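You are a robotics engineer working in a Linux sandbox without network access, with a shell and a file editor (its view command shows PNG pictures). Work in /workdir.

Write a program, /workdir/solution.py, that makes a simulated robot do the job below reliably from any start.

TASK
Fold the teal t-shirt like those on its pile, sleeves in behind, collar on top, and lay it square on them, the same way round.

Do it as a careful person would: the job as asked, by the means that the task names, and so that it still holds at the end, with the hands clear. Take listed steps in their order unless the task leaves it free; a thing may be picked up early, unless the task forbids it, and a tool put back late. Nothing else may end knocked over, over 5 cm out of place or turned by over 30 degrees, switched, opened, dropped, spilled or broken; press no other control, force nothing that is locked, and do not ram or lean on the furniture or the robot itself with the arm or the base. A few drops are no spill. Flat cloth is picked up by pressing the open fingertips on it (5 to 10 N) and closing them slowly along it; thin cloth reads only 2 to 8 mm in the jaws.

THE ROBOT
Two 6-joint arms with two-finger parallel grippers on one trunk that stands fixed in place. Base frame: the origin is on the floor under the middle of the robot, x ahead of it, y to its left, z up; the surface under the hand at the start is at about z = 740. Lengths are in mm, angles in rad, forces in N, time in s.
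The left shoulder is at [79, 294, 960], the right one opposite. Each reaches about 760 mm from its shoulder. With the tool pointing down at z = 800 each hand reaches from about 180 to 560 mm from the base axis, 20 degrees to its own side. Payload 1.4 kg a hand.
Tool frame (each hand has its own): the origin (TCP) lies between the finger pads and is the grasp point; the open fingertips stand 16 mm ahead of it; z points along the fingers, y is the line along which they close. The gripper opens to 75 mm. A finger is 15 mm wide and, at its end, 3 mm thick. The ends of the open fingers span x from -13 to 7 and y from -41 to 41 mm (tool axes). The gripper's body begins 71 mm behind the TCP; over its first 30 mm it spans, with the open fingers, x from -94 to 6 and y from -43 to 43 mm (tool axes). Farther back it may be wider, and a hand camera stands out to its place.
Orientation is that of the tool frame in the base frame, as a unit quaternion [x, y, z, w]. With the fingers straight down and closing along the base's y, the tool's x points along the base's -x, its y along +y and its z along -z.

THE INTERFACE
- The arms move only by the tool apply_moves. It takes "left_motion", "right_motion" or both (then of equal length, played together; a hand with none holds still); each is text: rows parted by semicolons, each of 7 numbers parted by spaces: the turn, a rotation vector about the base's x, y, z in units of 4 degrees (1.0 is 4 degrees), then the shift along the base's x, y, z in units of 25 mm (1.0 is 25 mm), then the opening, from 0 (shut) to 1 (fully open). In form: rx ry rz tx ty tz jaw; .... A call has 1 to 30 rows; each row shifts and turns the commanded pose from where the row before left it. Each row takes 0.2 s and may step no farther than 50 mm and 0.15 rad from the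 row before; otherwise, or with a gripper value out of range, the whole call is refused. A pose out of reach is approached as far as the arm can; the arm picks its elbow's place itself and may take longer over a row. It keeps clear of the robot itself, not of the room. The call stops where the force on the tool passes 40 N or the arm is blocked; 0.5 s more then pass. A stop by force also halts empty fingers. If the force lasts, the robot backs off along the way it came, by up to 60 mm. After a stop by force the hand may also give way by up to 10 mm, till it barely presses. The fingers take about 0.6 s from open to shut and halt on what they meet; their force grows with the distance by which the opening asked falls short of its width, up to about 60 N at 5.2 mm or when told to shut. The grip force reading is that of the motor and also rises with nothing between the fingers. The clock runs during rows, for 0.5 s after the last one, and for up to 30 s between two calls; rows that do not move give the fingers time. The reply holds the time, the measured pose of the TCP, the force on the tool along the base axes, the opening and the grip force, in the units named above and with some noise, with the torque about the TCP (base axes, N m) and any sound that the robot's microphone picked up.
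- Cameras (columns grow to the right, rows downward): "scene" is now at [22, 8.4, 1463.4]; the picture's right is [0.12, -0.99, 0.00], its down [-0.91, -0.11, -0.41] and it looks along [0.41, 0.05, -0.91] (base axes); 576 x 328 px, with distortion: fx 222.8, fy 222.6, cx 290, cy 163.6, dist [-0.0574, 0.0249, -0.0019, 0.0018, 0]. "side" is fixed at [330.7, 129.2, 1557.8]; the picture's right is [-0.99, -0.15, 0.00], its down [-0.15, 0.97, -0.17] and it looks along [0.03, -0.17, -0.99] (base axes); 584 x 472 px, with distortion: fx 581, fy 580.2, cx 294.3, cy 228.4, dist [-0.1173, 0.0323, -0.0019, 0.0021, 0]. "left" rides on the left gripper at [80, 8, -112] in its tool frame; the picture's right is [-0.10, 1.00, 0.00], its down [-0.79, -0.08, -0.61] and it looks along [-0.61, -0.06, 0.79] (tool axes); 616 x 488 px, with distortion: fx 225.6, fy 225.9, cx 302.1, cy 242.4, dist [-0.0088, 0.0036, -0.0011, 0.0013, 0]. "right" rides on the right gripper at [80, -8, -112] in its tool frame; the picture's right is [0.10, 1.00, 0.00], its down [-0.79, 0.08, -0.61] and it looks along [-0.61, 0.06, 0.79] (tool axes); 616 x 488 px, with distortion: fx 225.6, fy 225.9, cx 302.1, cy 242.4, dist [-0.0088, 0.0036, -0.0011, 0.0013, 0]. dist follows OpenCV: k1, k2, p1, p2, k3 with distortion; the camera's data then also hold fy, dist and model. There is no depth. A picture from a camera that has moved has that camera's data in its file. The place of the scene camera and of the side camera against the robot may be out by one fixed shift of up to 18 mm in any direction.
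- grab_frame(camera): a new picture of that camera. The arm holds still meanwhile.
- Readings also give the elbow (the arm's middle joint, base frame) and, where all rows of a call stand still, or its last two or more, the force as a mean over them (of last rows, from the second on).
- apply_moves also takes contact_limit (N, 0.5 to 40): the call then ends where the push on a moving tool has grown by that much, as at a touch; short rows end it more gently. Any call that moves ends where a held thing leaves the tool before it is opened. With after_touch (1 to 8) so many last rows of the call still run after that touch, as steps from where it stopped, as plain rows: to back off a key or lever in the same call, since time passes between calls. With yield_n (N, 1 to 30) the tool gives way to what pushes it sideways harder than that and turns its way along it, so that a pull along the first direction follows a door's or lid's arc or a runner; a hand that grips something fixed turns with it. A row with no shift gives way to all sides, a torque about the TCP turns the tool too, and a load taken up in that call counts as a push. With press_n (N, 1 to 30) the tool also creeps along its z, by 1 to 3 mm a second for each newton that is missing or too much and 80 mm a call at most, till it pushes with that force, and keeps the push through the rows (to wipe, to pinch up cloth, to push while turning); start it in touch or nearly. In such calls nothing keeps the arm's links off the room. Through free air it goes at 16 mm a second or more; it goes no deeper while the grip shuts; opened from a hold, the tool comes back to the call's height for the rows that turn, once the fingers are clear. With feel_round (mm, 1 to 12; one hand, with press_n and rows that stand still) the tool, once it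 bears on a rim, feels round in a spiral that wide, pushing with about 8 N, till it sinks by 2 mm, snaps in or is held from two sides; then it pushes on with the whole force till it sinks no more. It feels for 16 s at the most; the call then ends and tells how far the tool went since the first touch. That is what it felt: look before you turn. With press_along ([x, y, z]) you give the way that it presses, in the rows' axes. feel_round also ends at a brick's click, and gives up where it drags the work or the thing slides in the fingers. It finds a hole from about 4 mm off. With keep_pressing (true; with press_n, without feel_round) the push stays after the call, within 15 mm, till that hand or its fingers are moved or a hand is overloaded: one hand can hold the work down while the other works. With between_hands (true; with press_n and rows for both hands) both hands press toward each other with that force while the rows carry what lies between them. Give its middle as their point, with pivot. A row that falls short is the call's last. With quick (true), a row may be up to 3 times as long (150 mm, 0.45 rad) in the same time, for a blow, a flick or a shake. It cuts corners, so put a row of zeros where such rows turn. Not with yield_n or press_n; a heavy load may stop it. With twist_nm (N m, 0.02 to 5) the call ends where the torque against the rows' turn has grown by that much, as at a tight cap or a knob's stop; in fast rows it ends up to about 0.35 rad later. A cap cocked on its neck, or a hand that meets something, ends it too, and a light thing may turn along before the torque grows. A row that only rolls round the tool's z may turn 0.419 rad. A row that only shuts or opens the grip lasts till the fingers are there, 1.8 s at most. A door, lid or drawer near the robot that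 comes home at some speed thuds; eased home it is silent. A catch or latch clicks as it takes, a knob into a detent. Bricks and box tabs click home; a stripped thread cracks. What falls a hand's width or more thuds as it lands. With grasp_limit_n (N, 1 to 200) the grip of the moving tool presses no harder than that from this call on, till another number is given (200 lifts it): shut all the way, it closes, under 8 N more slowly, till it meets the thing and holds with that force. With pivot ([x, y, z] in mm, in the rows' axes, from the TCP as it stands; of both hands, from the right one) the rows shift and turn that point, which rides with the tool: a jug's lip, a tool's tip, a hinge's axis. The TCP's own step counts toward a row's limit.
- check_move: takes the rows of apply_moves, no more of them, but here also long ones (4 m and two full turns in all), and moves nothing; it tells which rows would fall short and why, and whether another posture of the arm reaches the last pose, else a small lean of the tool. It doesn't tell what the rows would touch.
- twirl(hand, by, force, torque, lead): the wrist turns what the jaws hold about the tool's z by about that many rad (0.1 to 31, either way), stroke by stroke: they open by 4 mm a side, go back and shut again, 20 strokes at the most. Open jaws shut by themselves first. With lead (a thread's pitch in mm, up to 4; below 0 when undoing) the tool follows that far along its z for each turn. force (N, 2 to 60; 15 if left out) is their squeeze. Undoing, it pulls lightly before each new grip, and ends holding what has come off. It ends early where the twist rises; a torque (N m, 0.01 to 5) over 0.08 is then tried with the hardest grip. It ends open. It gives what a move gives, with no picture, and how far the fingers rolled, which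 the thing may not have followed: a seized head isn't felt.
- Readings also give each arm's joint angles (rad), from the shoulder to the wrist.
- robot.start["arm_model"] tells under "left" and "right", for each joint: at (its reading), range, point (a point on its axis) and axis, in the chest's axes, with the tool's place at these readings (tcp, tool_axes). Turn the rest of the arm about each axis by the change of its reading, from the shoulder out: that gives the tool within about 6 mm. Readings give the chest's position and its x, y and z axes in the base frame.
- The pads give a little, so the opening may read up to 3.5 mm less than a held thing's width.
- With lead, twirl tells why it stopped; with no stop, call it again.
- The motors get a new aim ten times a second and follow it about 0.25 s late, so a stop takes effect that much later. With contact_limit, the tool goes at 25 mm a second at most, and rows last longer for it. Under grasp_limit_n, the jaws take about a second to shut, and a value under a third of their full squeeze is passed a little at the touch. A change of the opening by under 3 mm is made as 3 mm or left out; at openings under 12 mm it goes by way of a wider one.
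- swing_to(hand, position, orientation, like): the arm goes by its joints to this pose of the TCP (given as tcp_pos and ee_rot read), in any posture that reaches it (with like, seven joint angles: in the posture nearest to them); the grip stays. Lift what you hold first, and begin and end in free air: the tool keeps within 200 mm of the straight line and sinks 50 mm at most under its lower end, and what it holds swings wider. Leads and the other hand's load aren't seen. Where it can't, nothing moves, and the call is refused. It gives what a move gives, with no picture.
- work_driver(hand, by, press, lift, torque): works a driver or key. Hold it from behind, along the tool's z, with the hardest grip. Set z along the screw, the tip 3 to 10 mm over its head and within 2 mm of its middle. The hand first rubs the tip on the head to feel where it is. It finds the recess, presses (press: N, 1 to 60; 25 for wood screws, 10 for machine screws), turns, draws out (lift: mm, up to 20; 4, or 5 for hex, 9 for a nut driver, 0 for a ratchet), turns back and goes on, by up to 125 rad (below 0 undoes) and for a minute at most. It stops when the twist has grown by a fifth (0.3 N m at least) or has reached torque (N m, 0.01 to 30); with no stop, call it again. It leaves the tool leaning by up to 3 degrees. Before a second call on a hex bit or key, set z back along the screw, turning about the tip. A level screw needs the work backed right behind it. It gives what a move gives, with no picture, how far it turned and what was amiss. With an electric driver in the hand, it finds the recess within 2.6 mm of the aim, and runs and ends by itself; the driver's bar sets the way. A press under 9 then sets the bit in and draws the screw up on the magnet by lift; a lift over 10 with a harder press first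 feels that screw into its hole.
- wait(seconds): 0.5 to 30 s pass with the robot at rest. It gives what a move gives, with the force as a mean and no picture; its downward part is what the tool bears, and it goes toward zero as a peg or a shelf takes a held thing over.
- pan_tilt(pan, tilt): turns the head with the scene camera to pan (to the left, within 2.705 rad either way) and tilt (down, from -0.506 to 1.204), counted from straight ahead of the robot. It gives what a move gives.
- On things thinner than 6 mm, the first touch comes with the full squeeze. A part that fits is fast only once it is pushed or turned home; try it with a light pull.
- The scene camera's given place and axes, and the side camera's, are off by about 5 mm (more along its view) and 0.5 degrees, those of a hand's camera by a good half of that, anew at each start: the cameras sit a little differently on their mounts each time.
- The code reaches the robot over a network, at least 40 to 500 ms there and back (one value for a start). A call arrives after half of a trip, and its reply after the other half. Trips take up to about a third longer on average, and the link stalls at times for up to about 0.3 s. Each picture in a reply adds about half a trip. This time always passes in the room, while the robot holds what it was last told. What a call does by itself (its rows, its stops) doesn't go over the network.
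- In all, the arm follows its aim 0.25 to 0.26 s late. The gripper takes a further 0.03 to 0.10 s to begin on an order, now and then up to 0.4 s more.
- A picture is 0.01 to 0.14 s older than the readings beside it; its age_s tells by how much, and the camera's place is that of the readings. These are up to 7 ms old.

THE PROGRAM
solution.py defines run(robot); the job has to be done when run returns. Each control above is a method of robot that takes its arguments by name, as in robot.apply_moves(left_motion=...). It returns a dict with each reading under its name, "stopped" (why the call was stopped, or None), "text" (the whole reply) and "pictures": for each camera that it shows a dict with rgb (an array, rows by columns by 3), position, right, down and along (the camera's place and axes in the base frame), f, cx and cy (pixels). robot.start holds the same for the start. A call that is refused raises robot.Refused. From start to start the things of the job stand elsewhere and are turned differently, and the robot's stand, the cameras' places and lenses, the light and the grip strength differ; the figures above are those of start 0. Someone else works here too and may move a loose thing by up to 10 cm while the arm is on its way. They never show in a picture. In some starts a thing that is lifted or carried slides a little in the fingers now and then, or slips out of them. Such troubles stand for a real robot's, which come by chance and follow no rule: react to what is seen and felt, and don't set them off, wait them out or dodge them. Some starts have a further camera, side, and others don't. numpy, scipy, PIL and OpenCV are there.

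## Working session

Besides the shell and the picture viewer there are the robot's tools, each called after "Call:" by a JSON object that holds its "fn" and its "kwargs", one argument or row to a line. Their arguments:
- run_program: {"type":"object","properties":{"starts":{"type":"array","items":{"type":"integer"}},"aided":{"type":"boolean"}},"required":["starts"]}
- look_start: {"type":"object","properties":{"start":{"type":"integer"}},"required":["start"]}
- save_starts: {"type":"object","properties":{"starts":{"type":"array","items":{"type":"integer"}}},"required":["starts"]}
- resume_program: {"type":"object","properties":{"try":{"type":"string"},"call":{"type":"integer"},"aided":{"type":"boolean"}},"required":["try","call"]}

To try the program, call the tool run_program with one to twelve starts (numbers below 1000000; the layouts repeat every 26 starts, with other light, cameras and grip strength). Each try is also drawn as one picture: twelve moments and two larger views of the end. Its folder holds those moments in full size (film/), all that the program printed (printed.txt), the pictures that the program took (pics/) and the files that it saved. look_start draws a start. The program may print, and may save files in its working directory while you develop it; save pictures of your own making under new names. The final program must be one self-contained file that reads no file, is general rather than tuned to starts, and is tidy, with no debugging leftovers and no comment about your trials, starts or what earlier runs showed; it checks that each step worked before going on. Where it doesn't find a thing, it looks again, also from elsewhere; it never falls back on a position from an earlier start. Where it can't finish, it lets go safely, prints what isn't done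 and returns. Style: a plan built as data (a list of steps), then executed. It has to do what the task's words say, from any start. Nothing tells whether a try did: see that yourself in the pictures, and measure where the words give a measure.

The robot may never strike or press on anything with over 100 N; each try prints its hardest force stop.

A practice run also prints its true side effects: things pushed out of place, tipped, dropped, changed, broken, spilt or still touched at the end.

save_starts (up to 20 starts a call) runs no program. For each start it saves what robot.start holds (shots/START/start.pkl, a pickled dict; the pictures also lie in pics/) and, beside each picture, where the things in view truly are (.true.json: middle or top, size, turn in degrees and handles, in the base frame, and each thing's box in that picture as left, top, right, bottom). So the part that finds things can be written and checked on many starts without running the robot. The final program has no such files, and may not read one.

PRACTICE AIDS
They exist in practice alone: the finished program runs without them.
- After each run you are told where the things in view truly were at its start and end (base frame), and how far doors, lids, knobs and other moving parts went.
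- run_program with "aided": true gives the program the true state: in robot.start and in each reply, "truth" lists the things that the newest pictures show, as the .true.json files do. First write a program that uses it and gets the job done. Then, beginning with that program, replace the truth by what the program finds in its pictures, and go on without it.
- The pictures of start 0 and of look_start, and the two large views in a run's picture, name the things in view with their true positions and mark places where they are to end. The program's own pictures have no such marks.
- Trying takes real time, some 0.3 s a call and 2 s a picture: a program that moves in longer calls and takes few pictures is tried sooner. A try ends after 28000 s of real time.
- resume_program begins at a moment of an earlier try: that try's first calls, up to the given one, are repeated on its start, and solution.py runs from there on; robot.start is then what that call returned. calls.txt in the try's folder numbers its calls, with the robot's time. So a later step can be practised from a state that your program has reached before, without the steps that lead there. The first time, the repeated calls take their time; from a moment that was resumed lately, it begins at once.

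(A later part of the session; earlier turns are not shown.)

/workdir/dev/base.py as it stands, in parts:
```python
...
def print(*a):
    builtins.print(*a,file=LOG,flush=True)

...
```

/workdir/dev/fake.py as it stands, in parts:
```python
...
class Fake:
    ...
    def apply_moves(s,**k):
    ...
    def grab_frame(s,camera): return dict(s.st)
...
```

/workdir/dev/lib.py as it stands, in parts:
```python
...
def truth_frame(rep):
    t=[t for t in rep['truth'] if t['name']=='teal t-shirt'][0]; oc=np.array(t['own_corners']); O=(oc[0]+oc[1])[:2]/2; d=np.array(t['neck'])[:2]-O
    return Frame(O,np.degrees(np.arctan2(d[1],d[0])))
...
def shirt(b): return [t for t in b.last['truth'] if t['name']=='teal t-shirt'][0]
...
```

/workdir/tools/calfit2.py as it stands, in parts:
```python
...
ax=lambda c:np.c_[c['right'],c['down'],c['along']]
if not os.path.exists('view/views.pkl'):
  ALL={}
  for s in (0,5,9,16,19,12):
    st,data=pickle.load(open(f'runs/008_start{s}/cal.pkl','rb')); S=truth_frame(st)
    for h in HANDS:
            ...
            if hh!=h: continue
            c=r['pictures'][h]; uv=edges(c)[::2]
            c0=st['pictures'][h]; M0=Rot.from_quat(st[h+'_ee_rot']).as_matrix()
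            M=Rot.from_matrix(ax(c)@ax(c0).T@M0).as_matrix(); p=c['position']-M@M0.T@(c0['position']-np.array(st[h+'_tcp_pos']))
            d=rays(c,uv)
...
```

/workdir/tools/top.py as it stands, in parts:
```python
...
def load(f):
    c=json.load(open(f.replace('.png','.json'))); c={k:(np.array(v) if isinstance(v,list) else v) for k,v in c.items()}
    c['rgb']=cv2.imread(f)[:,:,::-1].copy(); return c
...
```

```bash
cd /workdir; mkdir -p src; cat > src/a_geom.py <<'E'
import cv2
import numpy as np
from scipy.optimize import least_squares
from scipy.spatial import cKDTree
from scipy.spatial.transform import Rotation as Rot

HANDS = ("left", "right")
SIDE = {"left": 1, "right": -1}
OTHER = {"left": "right", "right": "left"}
UP = np.array([0.0, 0.0, 1.0])
TABLE = 740.0           # nominal height of the table top
CLOTH = TABLE + 2       # height of the flat shirt's outline
PILE_TOP = TABLE + 42
JAW_MAX = 75.0


class Trouble(Exception):
    """A step cannot be finished."""


# ---------------------------------------------------------------- plane geometry

def vec(*values):
    return np.array(values, float)


def at(xy, z):
    return vec(xy[0], xy[1], z)


def heading(degrees):
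    return vec(np.cos(np.radians(degrees)), np.sin(np.radians(degrees)))


def bearing(v):
    return float(np.degrees(np.arctan2(v[1], v[0])))


def wrap(degrees):
    return (degrees + 180) % 360 - 180


def turn(rotvec_degrees):
    return Rot.from_rotvec(np.radians(rotvec_degrees)).as_matrix()


def angle_between(a, b):
    """Angle in degrees between two rotation matrices."""
    return float(np.degrees(np.arccos(np.clip((np.sum(a * b) - 1) / 2, -1, 1))))


class Frame:
    """A frame on the table: u runs from hem to collar, v to the left of that."""

    def __init__(self, origin, yaw):
        self.origin, self.yaw = vec(*origin[:2]), float(yaw)
        self.u, self.v = heading(yaw), heading(yaw + 90)

    def xy(self, u, v):
        return self.origin + u * self.u + v * self.v

    def to_world(self, uv):
        return self.origin + np.asarray(uv) @ np.array([self.u, self.v])

    def to_local(self, xy):
        return (np.asarray(xy)[..., :2] - self.origin) @ np.array([self.u, self.v]).T


class Outline:
    """A closed polygon that tells how far points lie outside it."""

    def __init__(self, corners):
        self.corners = np.array(corners, float)
        following = np.roll(self.corners, -1, 0)
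        area = np.sum(self.corners[:, 0] * following[:, 1] - self.corners[:, 1] * following[:, 0])
        points, normals = [], []
        for a, b in zip(self.corners, following):
            length = np.linalg.norm(b - a)
            count = max(1, int(length))
            points.append(a + np.outer((np.arange(count) + 0.5) / count, b - a))
            normals.append(np.tile(np.sign(area) * vec(b[1] - a[1], a[0] - b[0]) / length, (count, 1)))
        self.points, self.normals = np.vstack(points), np.vstack(normals)
        self.tree = cKDTree(self.points)

    def distance(self, points):
        gap, nearest = self.tree.query(points)
        across = np.sum((points - self.points[nearest]) * self.normals[nearest], 1)
        return np.where(gap > 2, np.sign(across) * gap, across)


def mirrored(left_half):
    return Outline(left_half + [(u, -v) for u, v in left_half[::-1] if v])


# The flat shirt, from the middle of its hem: hem corner, armpit, cuff, shoulder, collar.
SHIRT = mirrored([(0, 166.5), (262, 167.5), (249, 204), (340, 261), (375, 206), (410, 142),
                  (428, 98), (438, 74), (452, 54), (441, 35), (436, 0)])

E
cat > src/b_arm.py <<'E'

# ---------------------------------------------------------------- the arm

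ARM_BASE = {"left": vec(60, 300, 960), "right": vec(60, -300, 960)}
SHOULDER, UPPER_ARM, FOREARM, WRIST, ELBOW_BEND = 20.0, 264.0, 252.3, 74.0, 1.811
WRIST_TO_TIP = vec(43.6, 0, 182.5)      # in tool axes; poses below are those of the fingertips
TCP_TO_TIP = vec(0, 0, 16)
JOINT_LIMITS = np.array([(-2.5, 2.5), (-1.5, 2.05), (0.25, 3.05), (-1.53, 1.53), (-1.5, 1.5), (-2.06, 2.06)])
PLATE = (vec(-100, -430, 840), vec(162, 430, 895))      # the robot's own mounting plate
# Balls that cover the hand, in tool axes from the fingertips: body, fingers, camera.
HAND_BALLS = np.array([(-44, 0, -141, 36), (-44, 25, -104, 34), (-44, -25, -104, 34), (-25, 0, -61, 28),
                       (85, 0, -136, 22), (35, 0, -156, 12)], float)
FINGERS_DOWN = np.diag([-1.0, 1.0, -1.0])


def hand_pose(yaw, lean=0.0, toward=0.0):
    """Tool axes: fingers down, closing across `yaw`, then pointed by `lean` degrees to the bearing `toward`."""
    return turn(lean * at(heading(toward - 90), 0)) @ turn(yaw * UP) @ FINGERS_DOWN


def forward(hand, q):
    """Fingertip position, tool axes and the places of shoulder, elbow, wrist and hand root."""
    out, across = vec(np.cos(q[0]), np.sin(q[0]), 0), vec(-np.sin(q[0]), np.cos(q[0]), 0)
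    rise, pitch = ELBOW_BEND - q[1] - q[2], np.pi - q[1] - q[2] - q[3]
    down, ahead = np.sin(pitch) * out - np.cos(pitch) * UP, np.cos(pitch) * out + np.sin(pitch) * UP
    shoulder = ARM_BASE[hand] + SHOULDER * out
    elbow = shoulder + UPPER_ARM * (np.sin(q[1]) * out + np.cos(q[1]) * UP)
    wrist = elbow + FOREARM * (np.cos(rise) * out + np.sin(rise) * UP)
    root = wrist + WRIST * down
    z = np.cos(q[4]) * down + np.sin(q[4]) * across
    beside = np.cos(q[4]) * across - np.sin(q[4]) * down
    axes = np.array([np.sin(q[5]) * beside - np.cos(q[5]) * ahead, np.cos(q[5]) * beside + np.sin(q[5]) * ahead, z]).T
    return root + axes @ WRIST_TO_TIP, axes, (shoulder, elbow, wrist, root, root + 50 * ahead)


def inverse(hand, tip, axes):
    """Joint angles for a pose, and by how many mm the arm could stretch farther."""
    root = tip - axes @ WRIST_TO_TIP - ARM_BASE[hand]
    swing = np.arctan2(root[1], root[0])
    out, across = vec(np.cos(swing), np.sin(swing), 0), vec(-np.sin(swing), np.cos(swing), 0)
    pitch = np.arctan2(axes[:, 2] @ out, -axes[2, 2])
    ahead = np.cos(pitch) * out + np.sin(pitch) * UP
    r, z = root @ out - WRIST * np.sin(pitch) - SHOULDER, root[2] + WRIST * np.cos(pitch)
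    spare = UPPER_ARM + FOREARM - np.hypot(r, z)
    span = UPPER_ARM + FOREARM - max(spare, 0.01)
    lift = np.arctan2(z, r) + np.arccos(np.clip((UPPER_ARM**2 + span**2 - FOREARM**2) / (2 * UPPER_ARM * span), -1, 1))
    rise = np.arctan2(z - UPPER_ARM * np.sin(lift), r - UPPER_ARM * np.cos(lift))
    shoulder = np.pi / 2 - lift
    elbow = ELBOW_BEND - rise - shoulder
    return vec(swing, shoulder, elbow, np.pi - pitch - shoulder - elbow,
               np.arcsin(np.clip(axes[:, 2] @ across, -1, 1)),
               np.arctan2(axes[:, 1] @ ahead, -axes[:, 0] @ ahead)), spare


def joint_error(q, model):
    """True minus read joint angles: a zero offset each, and the shoulder's and elbow's sag."""
    elbow_load = np.cos(ELBOW_BEND - q[1] - q[2]) + 0.35 * np.sin(q[1] + q[2] + q[3])
    return np.radians(model[:6] + vec(0, model[6] * (1.4 * np.sin(q[1]) + elbow_load), model[7] * elbow_load, 0, 0, 0))


def balls(hand, q):
    """Rows of x, y, z, radius that cover the arm beyond its shoulder."""
    tip, axes, (shoulder, elbow, wrist, root, motor) = forward(hand, q)
    arm = [(*(shoulder + (elbow - shoulder) * f), 45) for f in (0.5, 0.75)] + [(*elbow, 58)]
    arm += [(*(elbow + (wrist - elbow) * f), 42) for f in (0.25, 0.5, 0.75, 1)] + [(*root, 40), (*motor, 42)]
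    return np.vstack([arm, np.c_[tip + HAND_BALLS[:, :3] @ axes.T, HAND_BALLS[:, 3]]])


def gap_between(a, b):
    return float(np.min(np.linalg.norm(a[:, None, :3] - b[None, :, :3], axis=2) - a[:, None, 3] - b[None, :, 3]))


def slack(hand, tip, axes, floor=TABLE):
    """The room, in mm, that a pose leaves to the arm's limits, the plate and the floor, beyond a safe margin."""
    q, spare = inverse(hand, tip, axes)
    body = balls(hand, q)
    outside = np.maximum(np.maximum(PLATE[0] - body[:, :3], body[:, :3] - PLATE[1]), 0)
    return min(spare - 16,
               200 * np.min(np.minimum(q - JOINT_LIMITS[:, 0], JOINT_LIMITS[:, 1] - q)) - 24,
               np.min(np.linalg.norm(outside, axis=1) - body[:, 3]) - 18,
               np.min(body[:, 2] - body[:, 3]) - floor - 8)

E
cat > src/c_rig.py <<'E'

# ---------------------------------------------------------------- moving the hands

class Rig:
    """Moves the hands between true poses. A waypoint is (fingertips, tool axes, opening in mm)."""

    def __init__(self, robot):
        self.robot, self.reply = robot, robot.start
        self.model = {h: np.zeros(14) for h in HANDS}      # joint errors (8) and the camera's seat (6)
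        self.aim = {h: self.reading(h) for h in HANDS}
        self.opening = {h: float(self.reply[h + "_gripper_width"]) for h in HANDS}

    def reading(self, hand):
        axes = Rot.from_quat(self.reply[hand + "_ee_rot"]).as_matrix()
        return vec(*self.reply[hand + "_tcp_pos"]) + axes @ TCP_TO_TIP, axes

    def to_true(self, hand, tip, axes):
        q = inverse(hand, tip, axes)[0]
        return forward(hand, q + joint_error(q, self.model[hand]))[:2]

    def to_read(self, hand, tip, axes):
        q = inverse(hand, tip, axes)[0]
        return forward(hand, q - joint_error(q - joint_error(q, self.model[hand]), self.model[hand]))[:2]

    def pose(self, hand):
        """The true pose that the hand was last sent to."""
        return self.to_true(hand, *self.aim[hand])

    def measured(self, hand):
        return self.to_true(hand, *self.reading(hand))

    def width(self, hand):
        return self.reply[hand + "_gripper_width"]

    def push(self, hand):
        return self.reply[hand + "_ft_force"][2]

    def resync(self, hands):
        for hand in hands:
            self.aim[hand] = self.reading(hand)

    def play(self, rows, **options):
        """Sends rows of (fingertips, axes, opening) as the motors read them. False if the arm fell short."""
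        count = len(next(iter(rows.values())))
        for first in range(0, count, 30):
            motions = {}
            for hand, poses in rows.items():
                lines = []
                for tip, axes, opening in poses[first:first + 30]:
                    old_tip, old_axes = self.aim[hand]
                    spin = Rot.from_matrix(axes @ old_axes.T).as_rotvec(degrees=True) / 4
                    shift = (tip - old_tip - (axes - old_axes) @ TCP_TO_TIP) / 25
                    lines.append(" ".join(f"{x:.4f}" for x in (*spin, *shift, min(1, opening / JAW_MAX))))
                    self.aim[hand], self.opening[hand] = (tip, axes), opening
                motions[hand + "_motion"] = "; ".join(lines)
            self.reply = self.robot.apply_moves(**motions, **options)
            short = [h for h in rows if h + " hand out of reach" in self.reply["text"]]
            if self.reply["stopped"] or short:
                self.resync(rows if self.reply["stopped"] else short)
                return False
        return True

    def move(self, ways, step=40.0, hold=0, **options):
        """Takes the hands together through their waypoints, straight from each to the next."""
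        rows = {h: [] for h in ways}
        last = {h: self.aim[h] for h in ways}
        for k in range(max(map(len, ways.values()))):
            goal = {h: way[min(k, len(way) - 1)] for h, way in ways.items()}
            read = {h: self.to_read(h, *goal[h][:2]) for h in ways}
            count = int(np.ceil(max(1, *(max(np.linalg.norm(read[h][0] - last[h][0]) / step,
                                             angle_between(read[h][1], last[h][1]) / 8) for h in ways))))
            for h in ways:
                spin = Rot.from_matrix(read[h][1] @ last[h][1].T).as_rotvec(degrees=True)
                rows[h] += [(last[h][0] + f * (read[h][0] - last[h][0]), turn(f * spin) @ last[h][1], goal[h][2])
                            for f in np.arange(1, count + 1) / count]
            last = read
        return self.play({h: r + r[-1:] * hold for h, r in rows.items()}, **options)

    def swing_way(self, hand, goal):
        """Waypoints to a goal by an even turn of all joints, raised where that would come too low."""
        start = inverse(hand, *self.pose(hand))[0]
        end = inverse(hand, *goal[:2])[0]
        ends = [forward(hand, q)[0] for q in (start, end)]
        lowest = min(ends[0][2], ends[1][2], TABLE + 110) - 5
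        fine = np.linspace(0, 1, 41)
        for raised in np.arange(0, 0.6, 0.1):
            poses = [forward(hand, start + f * (end - start) - vec(0, raised * np.sin(np.pi * f), 0, 0, 0, 0))[:2]
                     for f in fine]
            if all(tip[2] > lowest and slack(hand, tip, axes) > -14 for tip, axes in poses[4:-4:2]):
                break
        else:
            poses = [forward(hand, start + f * (end - start))[:2] for f in fine]
        rows = np.cumsum([0] + [max(np.linalg.norm(b[0] - a[0]) / 42, angle_between(a[1], b[1]) / 7.3)
                                for a, b in zip(poses, poses[1:])])
        count = max(1, int(np.ceil(rows[-1])))
        joints = np.array([inverse(hand, *p)[0] for p in poses])
        return [(*forward(hand, vec(*(np.interp(r, rows, column) for column in joints.T)))[:2], goal[2])
                for r in np.arange(1, count + 1) / count * rows[-1]]

    def swing(self, goals, hold=0):
        """Takes the hands through free air to their goals, and makes sure that they have arrived."""
        for _ in range(3):
            self.move({h: self.swing_way(h, goal) for h, goal in goals.items()}, step=46, hold=hold)
            if self.off_aim(goals):
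                self.move({h: [goal] for h, goal in goals.items() if self.near(h, goal, 25)} or
                          {h: [(*self.pose(h), goal[2])] for h, goal in goals.items()}, hold=1)
            astray = [h for h, goal in goals.items() if not self.near(h, goal, 9)]
            if not astray:
                return
            self.resync(astray)
            goals = {h: goals[h] for h in astray}
        raise Trouble("the %s hand cannot get to its place" % astray[0])

    def near(self, hand, goal, tolerance):
        tip, axes = self.measured(hand)
        return np.linalg.norm(tip - goal[0]) < tolerance and angle_between(axes, goal[1]) < tolerance / 3

    def off_aim(self, goals):
        return any(not self.near(h, goal, 9) for h, goal in goals.items())

    def park(self, hands=HANDS):
        """Moves the hands to the sides, where they hide nothing from the head's camera."""
        goals = {}
        for hand in hands:
            outward = 35 if hand == "left" else -72
            goals[hand] = (at(ARM_BASE[hand][:2] + 270 * heading(outward), 950), hand_pose(outward), 40)
        self.swing(goals)

    def picture(self, camera):
        return self.robot.grab_frame(camera=camera)["pictures"][camera]

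E
cat > src/d_vision.py <<'E'

# ---------------------------------------------------------------- seeing

class View:
    """A picture with its camera's place. Finds the teal cloth and its edges against the table."""

    def __init__(self, picture):
        self.rgb = np.asarray(picture["rgb"], np.float32)
        self.position = vec(*picture["position"])
        self.axes = np.array([picture[k] for k in ("right", "down", "along")], float).T
        self.lens = np.array([[picture["f"], 0, picture["cx"]], [0, picture.get("fy", picture["f"]), picture["cy"]], [0, 0, 1]])
        self.dist = vec(*picture.get("dist", np.zeros(5)))
        red, green, blue = cv2.split(cv2.GaussianBlur(self.rgb, (0, 0), 0.7))
        self.light = (red + green + blue) / 3
        tealness, warmth = (green - red) / (green + red + 20), (red - blue) / (red + blue + 20)
        cloth = (tealness > 0.08) & (blue > 0.7 * green) & (blue < 1.25 * green)
        cloth = cv2.morphologyEx(cloth.astype(np.uint8), cv2.MORPH_OPEN, np.ones((3, 3))) > 0
        around = (cv2.dilate(cloth.astype(np.uint8), np.ones((19, 19))) > 0) & (tealness < 0.02) & (warmth > 0.05)
        if cloth.sum() < 50 or around.sum() < 50:
            self.teal, self.wood = np.full(red.shape, -1, np.float32), np.zeros(red.shape, bool)
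            return
        high, low = np.median(tealness[cloth]), np.median(tealness[around])
        self.teal = (2 * tealness - high - low) / (high - low)       # +1 on the cloth, -1 on the table
        self.teal[cv2.dilate(cloth.astype(np.uint8), np.ones((5, 5))) == 0] = -1
        self.wood = (warmth > 0.45 * np.median(warmth[around])) & (self.light > 0.45 * np.median(self.light[around]))

    def edge_pixels(self):
        """Places in the picture where the cloth ends and the table shows beside it."""
        fine = cv2.resize(self.teal, None, fx=3, fy=3, interpolation=cv2.INTER_LINEAR)
        found = [np.zeros((0, 2))]
        for contour in cv2.findContours((fine > 0).astype(np.uint8), cv2.RETR_EXTERNAL, cv2.CHAIN_APPROX_NONE)[0]:
            if cv2.contourArea(contour) < 2500:
                continue
            line = (contour[:, 0] + 0.5) / 3 - 0.5
            along = np.roll(line, -5, 0) - np.roll(line, 5, 0)
            outward = np.c_[-along[:, 1], along[:, 0]] / np.maximum(np.linalg.norm(along, axis=1), 1e-6)[:, None]
            column, row = np.round(line + 3.5 * outward).astype(int).T
            inside = (column > 0) & (row > 0) & (column < self.teal.shape[1] - 1) & (row < self.teal.shape[0] - 1)
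            inside[inside] = self.wood[row[inside], column[inside]]
            found.append((line + outward / 6)[inside][::2])
        return np.vstack(found)

    def rays(self, pixels):
        """Directions of pixels in the camera's axes."""
        if not len(pixels):
            return np.zeros((0, 3))
        flat = cv2.undistortPoints(np.asarray(pixels, float)[:, None], self.lens, self.dist)[:, 0]
        return np.c_[flat, np.ones(len(flat))]

    def pixels(self, points):
        x, y, z = np.moveaxis((points - self.position) @ self.axes, -1, 0)
        x, y = x / np.maximum(z, 1), y / np.maximum(z, 1)
        r = np.minimum(x * x + y * y, 4)
        k1, k2, p1, p2, k3 = self.dist
        scale = 1 + r * (k1 + r * (k2 + r * k3))
        return np.stack([self.lens[0, 2] + self.lens[0, 0] * (x * scale + 2 * p1 * x * y + p2 * (r + 2 * x * x)),
                         self.lens[1, 2] + self.lens[1, 1] * (y * scale + 2 * p2 * x * y + p1 * (r + 2 * y * y))], -1)

    def edges(self, z=CLOTH):
        """The cloth's edge points, taken to lie at height z."""
        return meet_level(self.position, self.rays(self.edge_pixels()) @ self.axes.T, z)[0]

    def sample(self, image, xy, z, outside=0.0):
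        """An image's values at an array of points at height z."""
        where = self.pixels(np.concatenate([xy, np.full(xy.shape[:-1] + (1,), z)], -1)).astype(np.float32)
        return cv2.remap(np.asarray(image, np.float32), where[..., 0], where[..., 1], cv2.INTER_LINEAR,
                         borderMode=cv2.BORDER_CONSTANT, borderValue=outside)


def meet_level(origin, directions, z):
    """Where rays meet the level z, and how long they are there."""
    depth = (z - origin[2]) / np.minimum(directions[:, 2], -0.05)
    return origin[:2] + directions[:, :2] * depth[:, None], depth * np.linalg.norm(directions, axis=1)


def grid(frame, us, vs):
    return frame.to_world(np.stack(np.meshgrid(us, vs, indexing="ij"), -1))


def search(view, outline, z, ignore=None, yaws=range(-180, 180, 6)):
    """The frame in which an outline is best filled with cloth and free of it around, and how well (up to 1)."""
    cell, world = 5.0, Frame((0, 0), 0)
    xs, ys = np.arange(-150, 1250, cell), np.arange(-1150, 1000, cell)
    places = grid(world, xs, ys)
    filled = (view.teal > 0).astype(np.uint8)
    cv2.drawContours(filled, cv2.findContours(filled, cv2.RETR_EXTERNAL, cv2.CHAIN_APPROX_NONE)[0], -1, 1, -1)
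    seen = view.sample(np.where(filled > 0, 1, np.where(view.wood, -1, 0)), places, z)
    if ignore is not None:
        seen[ignore(places)] = 0
    middle = (outline.corners.min(0) + outline.corners.max(0)) / 2
    radius = int(np.max(np.linalg.norm(outline.corners - middle, axis=1)) / cell) + 7
    best = (-np.inf, None)
    for yaw in yaws:
        shape = np.zeros((2 * radius + 1,) * 2, np.uint8)
        corners = Frame((0, 0), yaw).to_world(outline.corners - middle) / cell + radius
        cv2.fillPoly(shape, [np.round(corners[:, ::-1]).astype(np.int32)], 1)
        kernel = 2.0 * shape - cv2.dilate(shape, np.ones((11, 11)))
        _, score, _, (j, i) = cv2.minMaxLoc(cv2.matchTemplate(seen, kernel.astype(np.float32), cv2.TM_CCORR))
        score /= np.abs(kernel).sum()
        if score > best[0]:
            best = (score, Frame(Frame(places[i + radius, j + radius], yaw).xy(*-middle), yaw))
    return best[1], best[0]


def robust_fit(residuals, start, scales):
    """Least squares that heeds outliers less and less."""
    for scale in scales:
        result = least_squares(residuals, start, loss="cauchy", f_scale=scale, max_nfev=12)
        start = result.x
    return result


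def fit_frame(points, outline, guess, scales=(8, 2)):
    x = robust_fit(lambda x: outline.distance(Frame(x[:2], x[2]).to_local(points)), vec(*guess.origin, guess.yaw), scales).x
    return Frame(x[:2], x[2])


def thinned(rows, count):
    return rows[np.linspace(0, len(rows) - 1, min(count, len(rows))).astype(int)]


def camera_over_shirt(view, shirt, prior):
    """The camera's place and axes in the shirt's frame, from its outline, with their covariance; None if unsure."""
    rays = view.rays(view.edge_pixels())
    points, depth = meet_level(view.position, rays @ view.axes.T, CLOTH)
    rays = thinned(rays[(np.abs(SHIRT.distance(shirt.to_local(points))) < 25 + depth * prior[1] / 25) & (depth < 1200)], 220)
    if len(rays) < 60:
        return None
    back = turn(-shirt.yaw * UP)
    position, axes = back @ (view.position - at(shirt.origin, 0)), back @ view.axes

    def residuals(x):
        points, depth = meet_level(position + x[:3], rays @ (turn(x[3:]) @ axes).T, CLOTH)
        return np.r_[SHIRT.distance(points) * view.lens[0, 0] / depth, x[:3] / prior[0], x[3:] / prior[1]]

    result = robust_fit(residuals, np.zeros(6), (15, 4, 0.7))
    if np.mean(np.abs(result.fun[:-6]) < 0.8) < 0.6:
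        return None
    return position + result.x[:3], turn(result.x[3:]) @ axes, 2 * np.linalg.inv(result.jac.T @ result.jac)


# ---------------------------------------------------------------- calibration

ARM_PRIOR = vec(0.9, 2, 2.5, 3, 1.6, 3, 0.5, 0.4, 3, 2, 3, 0.3, 0.3, 0.3)
ARM_USUAL = vec(0, -1, 1, -1.5, 0, 0, 0.4, 0.2, 0, 0, 0, 0, 0, 0)
HEAD_PRIOR = vec(11, 11, 11, 0.5, 0.5, 0.5)


def hand_camera(hand, read, view, model):
    """The true place and axes of a hand's camera, given the pose that the motors read."""
    q = inverse(hand, *read)[0]
    tip, axes, _ = forward(hand, q + joint_error(q, model))
    return (tip + axes @ (read[1].T @ (view.position - read[0]) + model[8:11]),
            axes @ turn(model[11:14]) @ read[1].T @ view.axes)


def calibrate(head_view, shirt, sights):
    """Fits the errors of both arms and of the head's camera to views of the flat shirt.

    A sight is (hand, pose as read, view, result of camera_over_shirt)."""
    head = camera_over_shirt(head_view, shirt, (12, 0.6))
    if head is None:
        raise Trouble("the shirt's outline is not that of a t-shirt lying flat")

    def whitener(seen, noise):
        return np.linalg.inv(np.linalg.cholesky(seen[2] + np.diag(np.repeat(noise, 3) ** 2)))

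    def misfit(position, axes, frame, seen):
        back = turn(-frame[2] * UP)
        return np.r_[back @ (position - at(frame, 0)) - seen[0],
                     Rot.from_matrix(back @ axes @ seen[1].T).as_rotvec(degrees=True)]

    head_weight, weights = whitener(head, (0.2, 0.02)), [whitener(s[3], (1.8, 0.3)) for s in sights]

    def residuals(x):
        models = {"left": x[9:23], "right": x[23:37]}
        parts = [head_weight @ misfit(head_view.position + x[3:6], turn(x[6:9]) @ head_view.axes, x[:3], head)]
        parts += [weight @ misfit(*hand_camera(hand, read, view, models[hand]), x[:3], seen)
                  for (hand, read, view, seen), weight in zip(sights, weights)]
        return np.concatenate(parts + [x[3:9] / HEAD_PRIOR] + [(m - ARM_USUAL) / ARM_PRIOR for m in models.values()])

    x = least_squares(residuals, np.r_[shirt.origin, shirt.yaw, np.zeros(6), ARM_USUAL, ARM_USUAL],
                      loss="soft_l1", f_scale=2, x_scale="jac", max_nfev=12).x
    return {"left": x[9:23], "right": x[23:37]}, x[3:9], Frame(x[:2], x[2])

E
cat > tools/t_cal.py <<'E'
import pickle,glob,time,sys
exec(''.join(open(f).read() for f in sorted(glob.glob('src/[a-d]_*.py'))))
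np.set_printoptions(precision=1,suppress=True,linewidth=200)
ALL=pickle.load(open('view/views.pkl','rb'))
for s in (0,5,9,16,19,12):
    st,data=pickle.load(open(f'runs/008_start{s}/cal.pkl','rb')); t0=time.time()
    hv=View(st['pictures']['scene']); F,sc=search(hv,SHIRT,CLOTH); F=fit_frame(hv.edges(),SHIRT,F); t1=time.time()
    sights=[];miss=0
    for h,r in [(h,st) for h in HANDS]+data[:8]:
        v=View(r['pictures'][h]); v0=View(st['pictures'][h]); M0=Rot.from_quat(st[h+'_ee_rot']).as_matrix()
        M=Rot.from_matrix(v.axes@v0.axes.T@M0).as_matrix(); p=v.position-M@M0.T@(v0.position-np.array(st[h+'_tcp_pos']))+M@TCP_TO_TIP
        seen=camera_over_shirt(v,F,(20,4))
        if seen: sights.append((h,(p,M),v,seen))
        else: miss+=1
    t2=time.time(); m,hd,G=calibrate(hv,F,sights); t3=time.time()
    t=st['truth'][0]; oc=np.array(t['own_corners']); O=(oc[0]+oc[1])[:2]/2
    print(s,'score %.2f miss %d'%(sc,miss),'raw',F.origin-O,'cal',G.origin-O,'yaw %.2f'%(G.yaw-bearing(np.array(t['neck'])[:2]-O)),hd,'t %.1f %.1f %.1f'%(t1-t0,t2-t1,t3-t2))
    for h in HANDS:
        E=[]
        for q,p,M,y,C,med,age in ALL[s,h][5:]:
            if med>.6: continue
            P,Q,_=forward(h,q+joint_error(q,m[h])); P=P-Q@TCP_TO_TIP+Q@m[h][8:11]
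            E.append(np.r_[P-p,Rot.from_matrix(Q@turn(m[h][11:])@M.T).as_rotvec(degrees=True)]-y)
        print('   ',h[0],m[h],'held-out median abs',np.median(np.abs(E),0))
E
python3 tools/t_cal.py
```

```text
0 score 0.79 miss 0 raw [-5.  12.8] cal [-5.7  3.8] yaw -0.50 [-4.8 -5.4  6.7 -0.2 -0.1 -0.3] t 0.3 0.8 1.0
    l [-0.9 -1.8  1.6 -1.4  2.2  2.5  0.2  0.2 -0.1  0.3  1.2 -0.2 -0.1  0. ] held-out median abs [3.7 1.7 2.5 0.2 0.3 0.6]
    r [-0.   0.3 -0.1  1.2  0.1 -1.9  0.1  0.2 -0.9  0.5  2.6  0.1 -0.  -0. ] held-out median abs [6.1 1.3 1.3 0.7 0.3 0.4]
5 score 0.77 miss 1 raw [-15.    6.7] cal [14.5  0.1] yaw -0.51 [20.3 -4.   9.2 -0.1 -0.5 -0.6] t 0.2 0.6 0.7
    l [-0.3 -2.   1.6 -6.   0.3  0.3  0.4  0.2 -0.1 -0.1 -0.5 -0.  -0.3  0. ] held-out median abs [18.1  3.3  3.3  0.4  0.2  0.5]
    r [ 0.2  0.2 -2.6 -0.1 -2.3  4.3  0.4  0.1  1.9  0.8 -1.2 -0.1 -0.4 -0. ] held-out median abs [12.7  0.5  1.5  0.3  0.2  0.5]
9 score 0.74 miss 0 raw [ 8.4 14.1] cal [3.4 2.5] yaw -0.27 [-4.6 -5.8 -1.  -0.4 -0.  -0.2] t 0.2 0.6 0.6
    l [-1.  -1.6  0.8 -2.5  1.5  4.   0.4  0.2 -3.1 -0.8  1.2 -0.1 -0.2  0.1] held-out median abs [3.6 2.1 3.5 0.2 0.3 0.4]
    r [ 0.2 -0.4 -0.8  0.5 -1.6  3.2  0.2  0.2  3.7  1.4 -1.3 -0.2 -0.  -0. ] held-out median abs [2.2 1.5 1.8 0.4 0.3 0.3]
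16 score 0.76 miss 1 raw [ 3.  -2.9] cal [ 8.6 -3.4] yaw -0.48 [10.   0.2 -0.5  0.1  0.2 -0.4] t 0.2 0.6 0.7
    l [ 0.  -2.2  1.9 -3.8 -1.  -1.7  0.2  0.2  0.6 -0.7 -0.7 -0.  -0.   0. ] held-out median abs [9.6 7.1 3.7 0.4 0.1 0.5]
    r [-0.4 -1.  -0.1 -1.6 -0.4 -3.8  0.3  0.2  0.5  0.6 -0.   0.2 -0.  -0.1] held-out median abs [10.   7.2  0.8  0.4  0.2  0.7]
19 score 0.87 miss 0 raw [14.6 -5.4] cal [1.5 1.8] yaw 0.18 [-11.8   5.6   3.6   0.1   0.2   0. ] t 0.1 0.5 0.7
    l [ 0.2 -0.8  0.2 -0.5  0.2  4.4  0.3  0.2  2.4  1.1 -0.9 -0.1  0.  -0. ] held-out median abs [0.9 3.  1.7 0.5 0.4 0.2]
    r [-0.7 -0.9 -0.1  0.3  0.4  4.6  0.4  0.1 -1.4  0.6 -0.7 -0.  -0.1  0. ] held-out median abs [2.  2.1 1.1 0.4 0.5 0.1]
12 score 0.69 miss 0 raw [-4.7 11.3] cal [-2.3 -0.9] yaw 0.81 [ 1.3 -7.2  5.2 -0.3  0.1  0.4] t 0.2 0.6 0.8
    l [ 1.4 -0.3 -0.2  2.3 -0.2 -0.9  0.2  0.2  4.3  2.2 -1.2  0.2 -0.2 -0.1] held-out median abs [6.3 1.6 1.1 0.2 0.3 0.8]
    r [ 0.1 -1.2  1.1 -1.4  1.2 -2.8  0.2  0.2  4.1 -0.2 -0.8 -0.2 -0.2 -0. ] held-out median abs [1.1 2.4 1.2 0.3 0.5 0.8]
```

```bash
cd /workdir; ls; wc -l src/* dev/*.py tools/*; cat src/a_geom.py src/b_arm.py
```

```text
dev
log.txt
pics
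runs
shots
solution.py
src
start0
tools
view
   98 src/a_geom.py
   82 src/b_arm.py
  131 src/c_rig.py
  185 src/d_vision.py
   27 dev/arm.py
   90 dev/base.py
   23 dev/e1.py
   22 dev/e2.py
   23 dev/e3.py
   40 dev/e4.py
   25 dev/e5.py
   26 dev/fake.py
   30 dev/kin.py
  178 dev/lib.py
   61 dev/prim.py
   45 tools/calfit.py
   43 tools/calfit2.py
   39 tools/camerr.py
   14 tools/mont.py
   13 tools/sheet.py
   24 tools/t_cal.py
   12 tools/tab.py
   19 tools/top.py
 1250 total
import cv2
import numpy as np
from scipy.optimize import least_squares
from scipy.spatial import cKDTree
from scipy.spatial.transform import Rotation as Rot

HANDS = ("left", "right")
SIDE = {"left": 1, "right": -1}
OTHER = {"left": "right", "right": "left"}
UP = np.array([0.0, 0.0, 1.0])
TABLE = 740.0           # nominal height of the table top
CLOTH = TABLE + 2       # height of the flat shirt's outline
PILE_TOP = TABLE + 42
JAW_MAX = 75.0


class Trouble(Exception):
    """A step cannot be finished."""


# ---------------------------------------------------------------- plane geometry

def vec(*values):
    return np.array(values, float)


def at(xy, z):
    return vec(xy[0], xy[1], z)


def heading(degrees):
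    return vec(np.cos(np.radians(degrees)), np.sin(np.radians(degrees)))


def bearing(v):
    return float(np.degrees(np.arctan2(v[1], v[0])))


def wrap(degrees):
    return (degrees + 180) % 360 - 180


def turn(rotvec_degrees):
    return Rot.from_rotvec(np.radians(rotvec_degrees)).as_matrix()


def angle_between(a, b):
    """Angle in degrees between two rotation matrices."""
    return float(np.degrees(np.arccos(np.clip((np.sum(a * b) - 1) / 2, -1, 1))))


class Frame:
    """A frame on the table: u runs from hem to collar, v to the left of that."""

    def __init__(self, origin, yaw):
        self.origin, self.yaw = vec(*origin[:2]), float(yaw)
        self.u, self.v = heading(yaw), heading(yaw + 90)

    def xy(self, u, v):
        return self.origin + u * self.u + v * self.v

    def to_world(self, uv):
        return self.origin + np.asarray(uv) @ np.array([self.u, self.v])

    def to_local(self, xy):
        return (np.asarray(xy)[..., :2] - self.origin) @ np.array([self.u, self.v]).T


class Outline:
    """A closed polygon that tells how far points lie outside it."""

    def __init__(self, corners):
        self.corners = np.array(corners, float)
        following = np.roll(self.corners, -1, 0)
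        area = np.sum(self.corners[:, 0] * following[:, 1] - self.corners[:, 1] * following[:, 0])
        points, normals = [], []
        for a, b in zip(self.corners, following):
            length = np.linalg.norm(b - a)
            count = max(1, int(length))
            points.append(a + np.outer((np.arange(count) + 0.5) / count, b - a))
            normals.append(np.tile(np.sign(area) * vec(b[1] - a[1], a[0] - b[0]) / length, (count, 1)))
        self.points, self.normals = np.vstack(points), np.vstack(normals)
        self.tree = cKDTree(self.points)

    def distance(self, points):
        gap, nearest = self.tree.query(points)
        across = np.sum((points - self.points[nearest]) * self.normals[nearest], 1)
        return np.where(gap > 2, np.sign(across) * gap, across)


def mirrored(left_half):
    return Outline(left_half + [(u, -v) for u, v in left_half[::-1] if v])


# The flat shirt, from the middle of its hem: hem corner, armpit, cuff, shoulder, collar.
SHIRT = mirrored([(0, 166.5), (262, 167.5), (249, 204), (340, 261), (375, 206), (410, 142),
                  (428, 98), (438, 74), (452, 54), (441, 35), (436, 0)])


# ---------------------------------------------------------------- the arm

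ARM_BASE = {"left": vec(60, 300, 960), "right": vec(60, -300, 960)}
SHOULDER, UPPER_ARM, FOREARM, WRIST, ELBOW_BEND = 20.0, 264.0, 252.3, 74.0, 1.811
WRIST_TO_TIP = vec(43.6, 0, 182.5)      # in tool axes; poses below are those of the fingertips
TCP_TO_TIP = vec(0, 0, 16)
JOINT_LIMITS = np.array([(-2.5, 2.5), (-1.5, 2.05), (0.25, 3.05), (-1.53, 1.53), (-1.5, 1.5), (-2.06, 2.06)])
PLATE = (vec(-100, -430, 840), vec(162, 430, 895))      # the robot's own mounting plate
# Balls that cover the hand, in tool axes from the fingertips: body, fingers, camera.
HAND_BALLS = np.array([(-44, 0, -141, 36), (-44, 25, -104, 34), (-44, -25, -104, 34), (-25, 0, -61, 28),
                       (85, 0, -136, 22), (35, 0, -156, 12)], float)
FINGERS_DOWN = np.diag([-1.0, 1.0, -1.0])


def hand_pose(yaw, lean=0.0, toward=0.0):
    """Tool axes: fingers down, closing across `yaw`, then pointed by `lean` degrees to the bearing `toward`."""
    return turn(lean * at(heading(toward - 90), 0)) @ turn(yaw * UP) @ FINGERS_DOWN


def forward(hand, q):
    """Fingertip position, tool axes and the places of shoulder, elbow, wrist and hand root."""
    out, across = vec(np.cos(q[0]), np.sin(q[0]), 0), vec(-np.sin(q[0]), np.cos(q[0]), 0)
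    rise, pitch = ELBOW_BEND - q[1] - q[2], np.pi - q[1] - q[2] - q[3]
    down, ahead = np.sin(pitch) * out - np.cos(pitch) * UP, np.cos(pitch) * out + np.sin(pitch) * UP
    shoulder = ARM_BASE[hand] + SHOULDER * out
    elbow = shoulder + UPPER_ARM * (np.sin(q[1]) * out + np.cos(q[1]) * UP)
    wrist = elbow + FOREARM * (np.cos(rise) * out + np.sin(rise) * UP)
    root = wrist + WRIST * down
    z = np.cos(q[4]) * down + np.sin(q[4]) * across
    beside = np.cos(q[4]) * across - np.sin(q[4]) * down
    axes = np.array([np.sin(q[5]) * beside - np.cos(q[5]) * ahead, np.cos(q[5]) * beside + np.sin(q[5]) * ahead, z]).T
    return root + axes @ WRIST_TO_TIP, axes, (shoulder, elbow, wrist, root, root + 50 * ahead)


def inverse(hand, tip, axes):
    """Joint angles for a pose, and by how many mm the arm could stretch farther."""
    root = tip - axes @ WRIST_TO_TIP - ARM_BASE[hand]
    swing = np.arctan2(root[1], root[0])
    out, across = vec(np.cos(swing), np.sin(swing), 0), vec(-np.sin(swing), np.cos(swing), 0)
    pitch = np.arctan2(axes[:, 2] @ out, -axes[2, 2])
    ahead = np.cos(pitch) * out + np.sin(pitch) * UP
    r, z = root @ out - WRIST * np.sin(pitch) - SHOULDER, root[2] + WRIST * np.cos(pitch)
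    spare = UPPER_ARM + FOREARM - np.hypot(r, z)
    span = UPPER_ARM + FOREARM - max(spare, 0.01)
    lift = np.arctan2(z, r) + np.arccos(np.clip((UPPER_ARM**2 + span**2 - FOREARM**2) / (2 * UPPER_ARM * span), -1, 1))
    rise = np.arctan2(z - UPPER_ARM * np.sin(lift), r - UPPER_ARM * np.cos(lift))
    shoulder = np.pi / 2 - lift
    elbow = ELBOW_BEND - rise - shoulder
    return vec(swing, shoulder, elbow, np.pi - pitch - shoulder - elbow,
               np.arcsin(np.clip(axes[:, 2] @ across, -1, 1)),
               np.arctan2(axes[:, 1] @ ahead, -axes[:, 0] @ ahead)), spare


def joint_error(q, model):
    """True minus read joint angles: a zero offset each, and the shoulder's and elbow's sag."""
    elbow_load = np.cos(ELBOW_BEND - q[1] - q[2]) + 0.35 * np.sin(q[1] + q[2] + q[3])
    return np.radians(model[:6] + vec(0, model[6] * (1.4 * np.sin(q[1]) + elbow_load), model[7] * elbow_load, 0, 0, 0))


def balls(hand, q):
    """Rows of x, y, z, radius that cover the arm beyond its shoulder."""
    tip, axes, (shoulder, elbow, wrist, root, motor) = forward(hand, q)
    arm = [(*(shoulder + (elbow - shoulder) * f), 45) for f in (0.5, 0.75)] + [(*elbow, 58)]
    arm += [(*(elbow + (wrist - elbow) * f), 42) for f in (0.25, 0.5, 0.75, 1)] + [(*root, 40), (*motor, 42)]
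    return np.vstack([arm, np.c_[tip + HAND_BALLS[:, :3] @ axes.T, HAND_BALLS[:, 3]]])


def gap_between(a, b):
    return float(np.min(np.linalg.norm(a[:, None, :3] - b[None, :, :3], axis=2) - a[:, None, 3] - b[None, :, 3]))


def slack(hand, tip, axes, floor=TABLE):
    """The room, in mm, that a pose leaves to the arm's limits, the plate and the floor, beyond a safe margin."""
    q, spare = inverse(hand, tip, axes)
    body = balls(hand, q)
    outside = np.maximum(np.maximum(PLATE[0] - body[:, :3], body[:, :3] - PLATE[1]), 0)
    return min(spare - 16,
               200 * np.min(np.minimum(q - JOINT_LIMITS[:, 0], JOINT_LIMITS[:, 1] - q)) - 24,
               np.min(np.linalg.norm(outside, axis=1) - body[:, 3]) - 18,
               np.min(body[:, 2] - body[:, 3]) - floor - 8)
```

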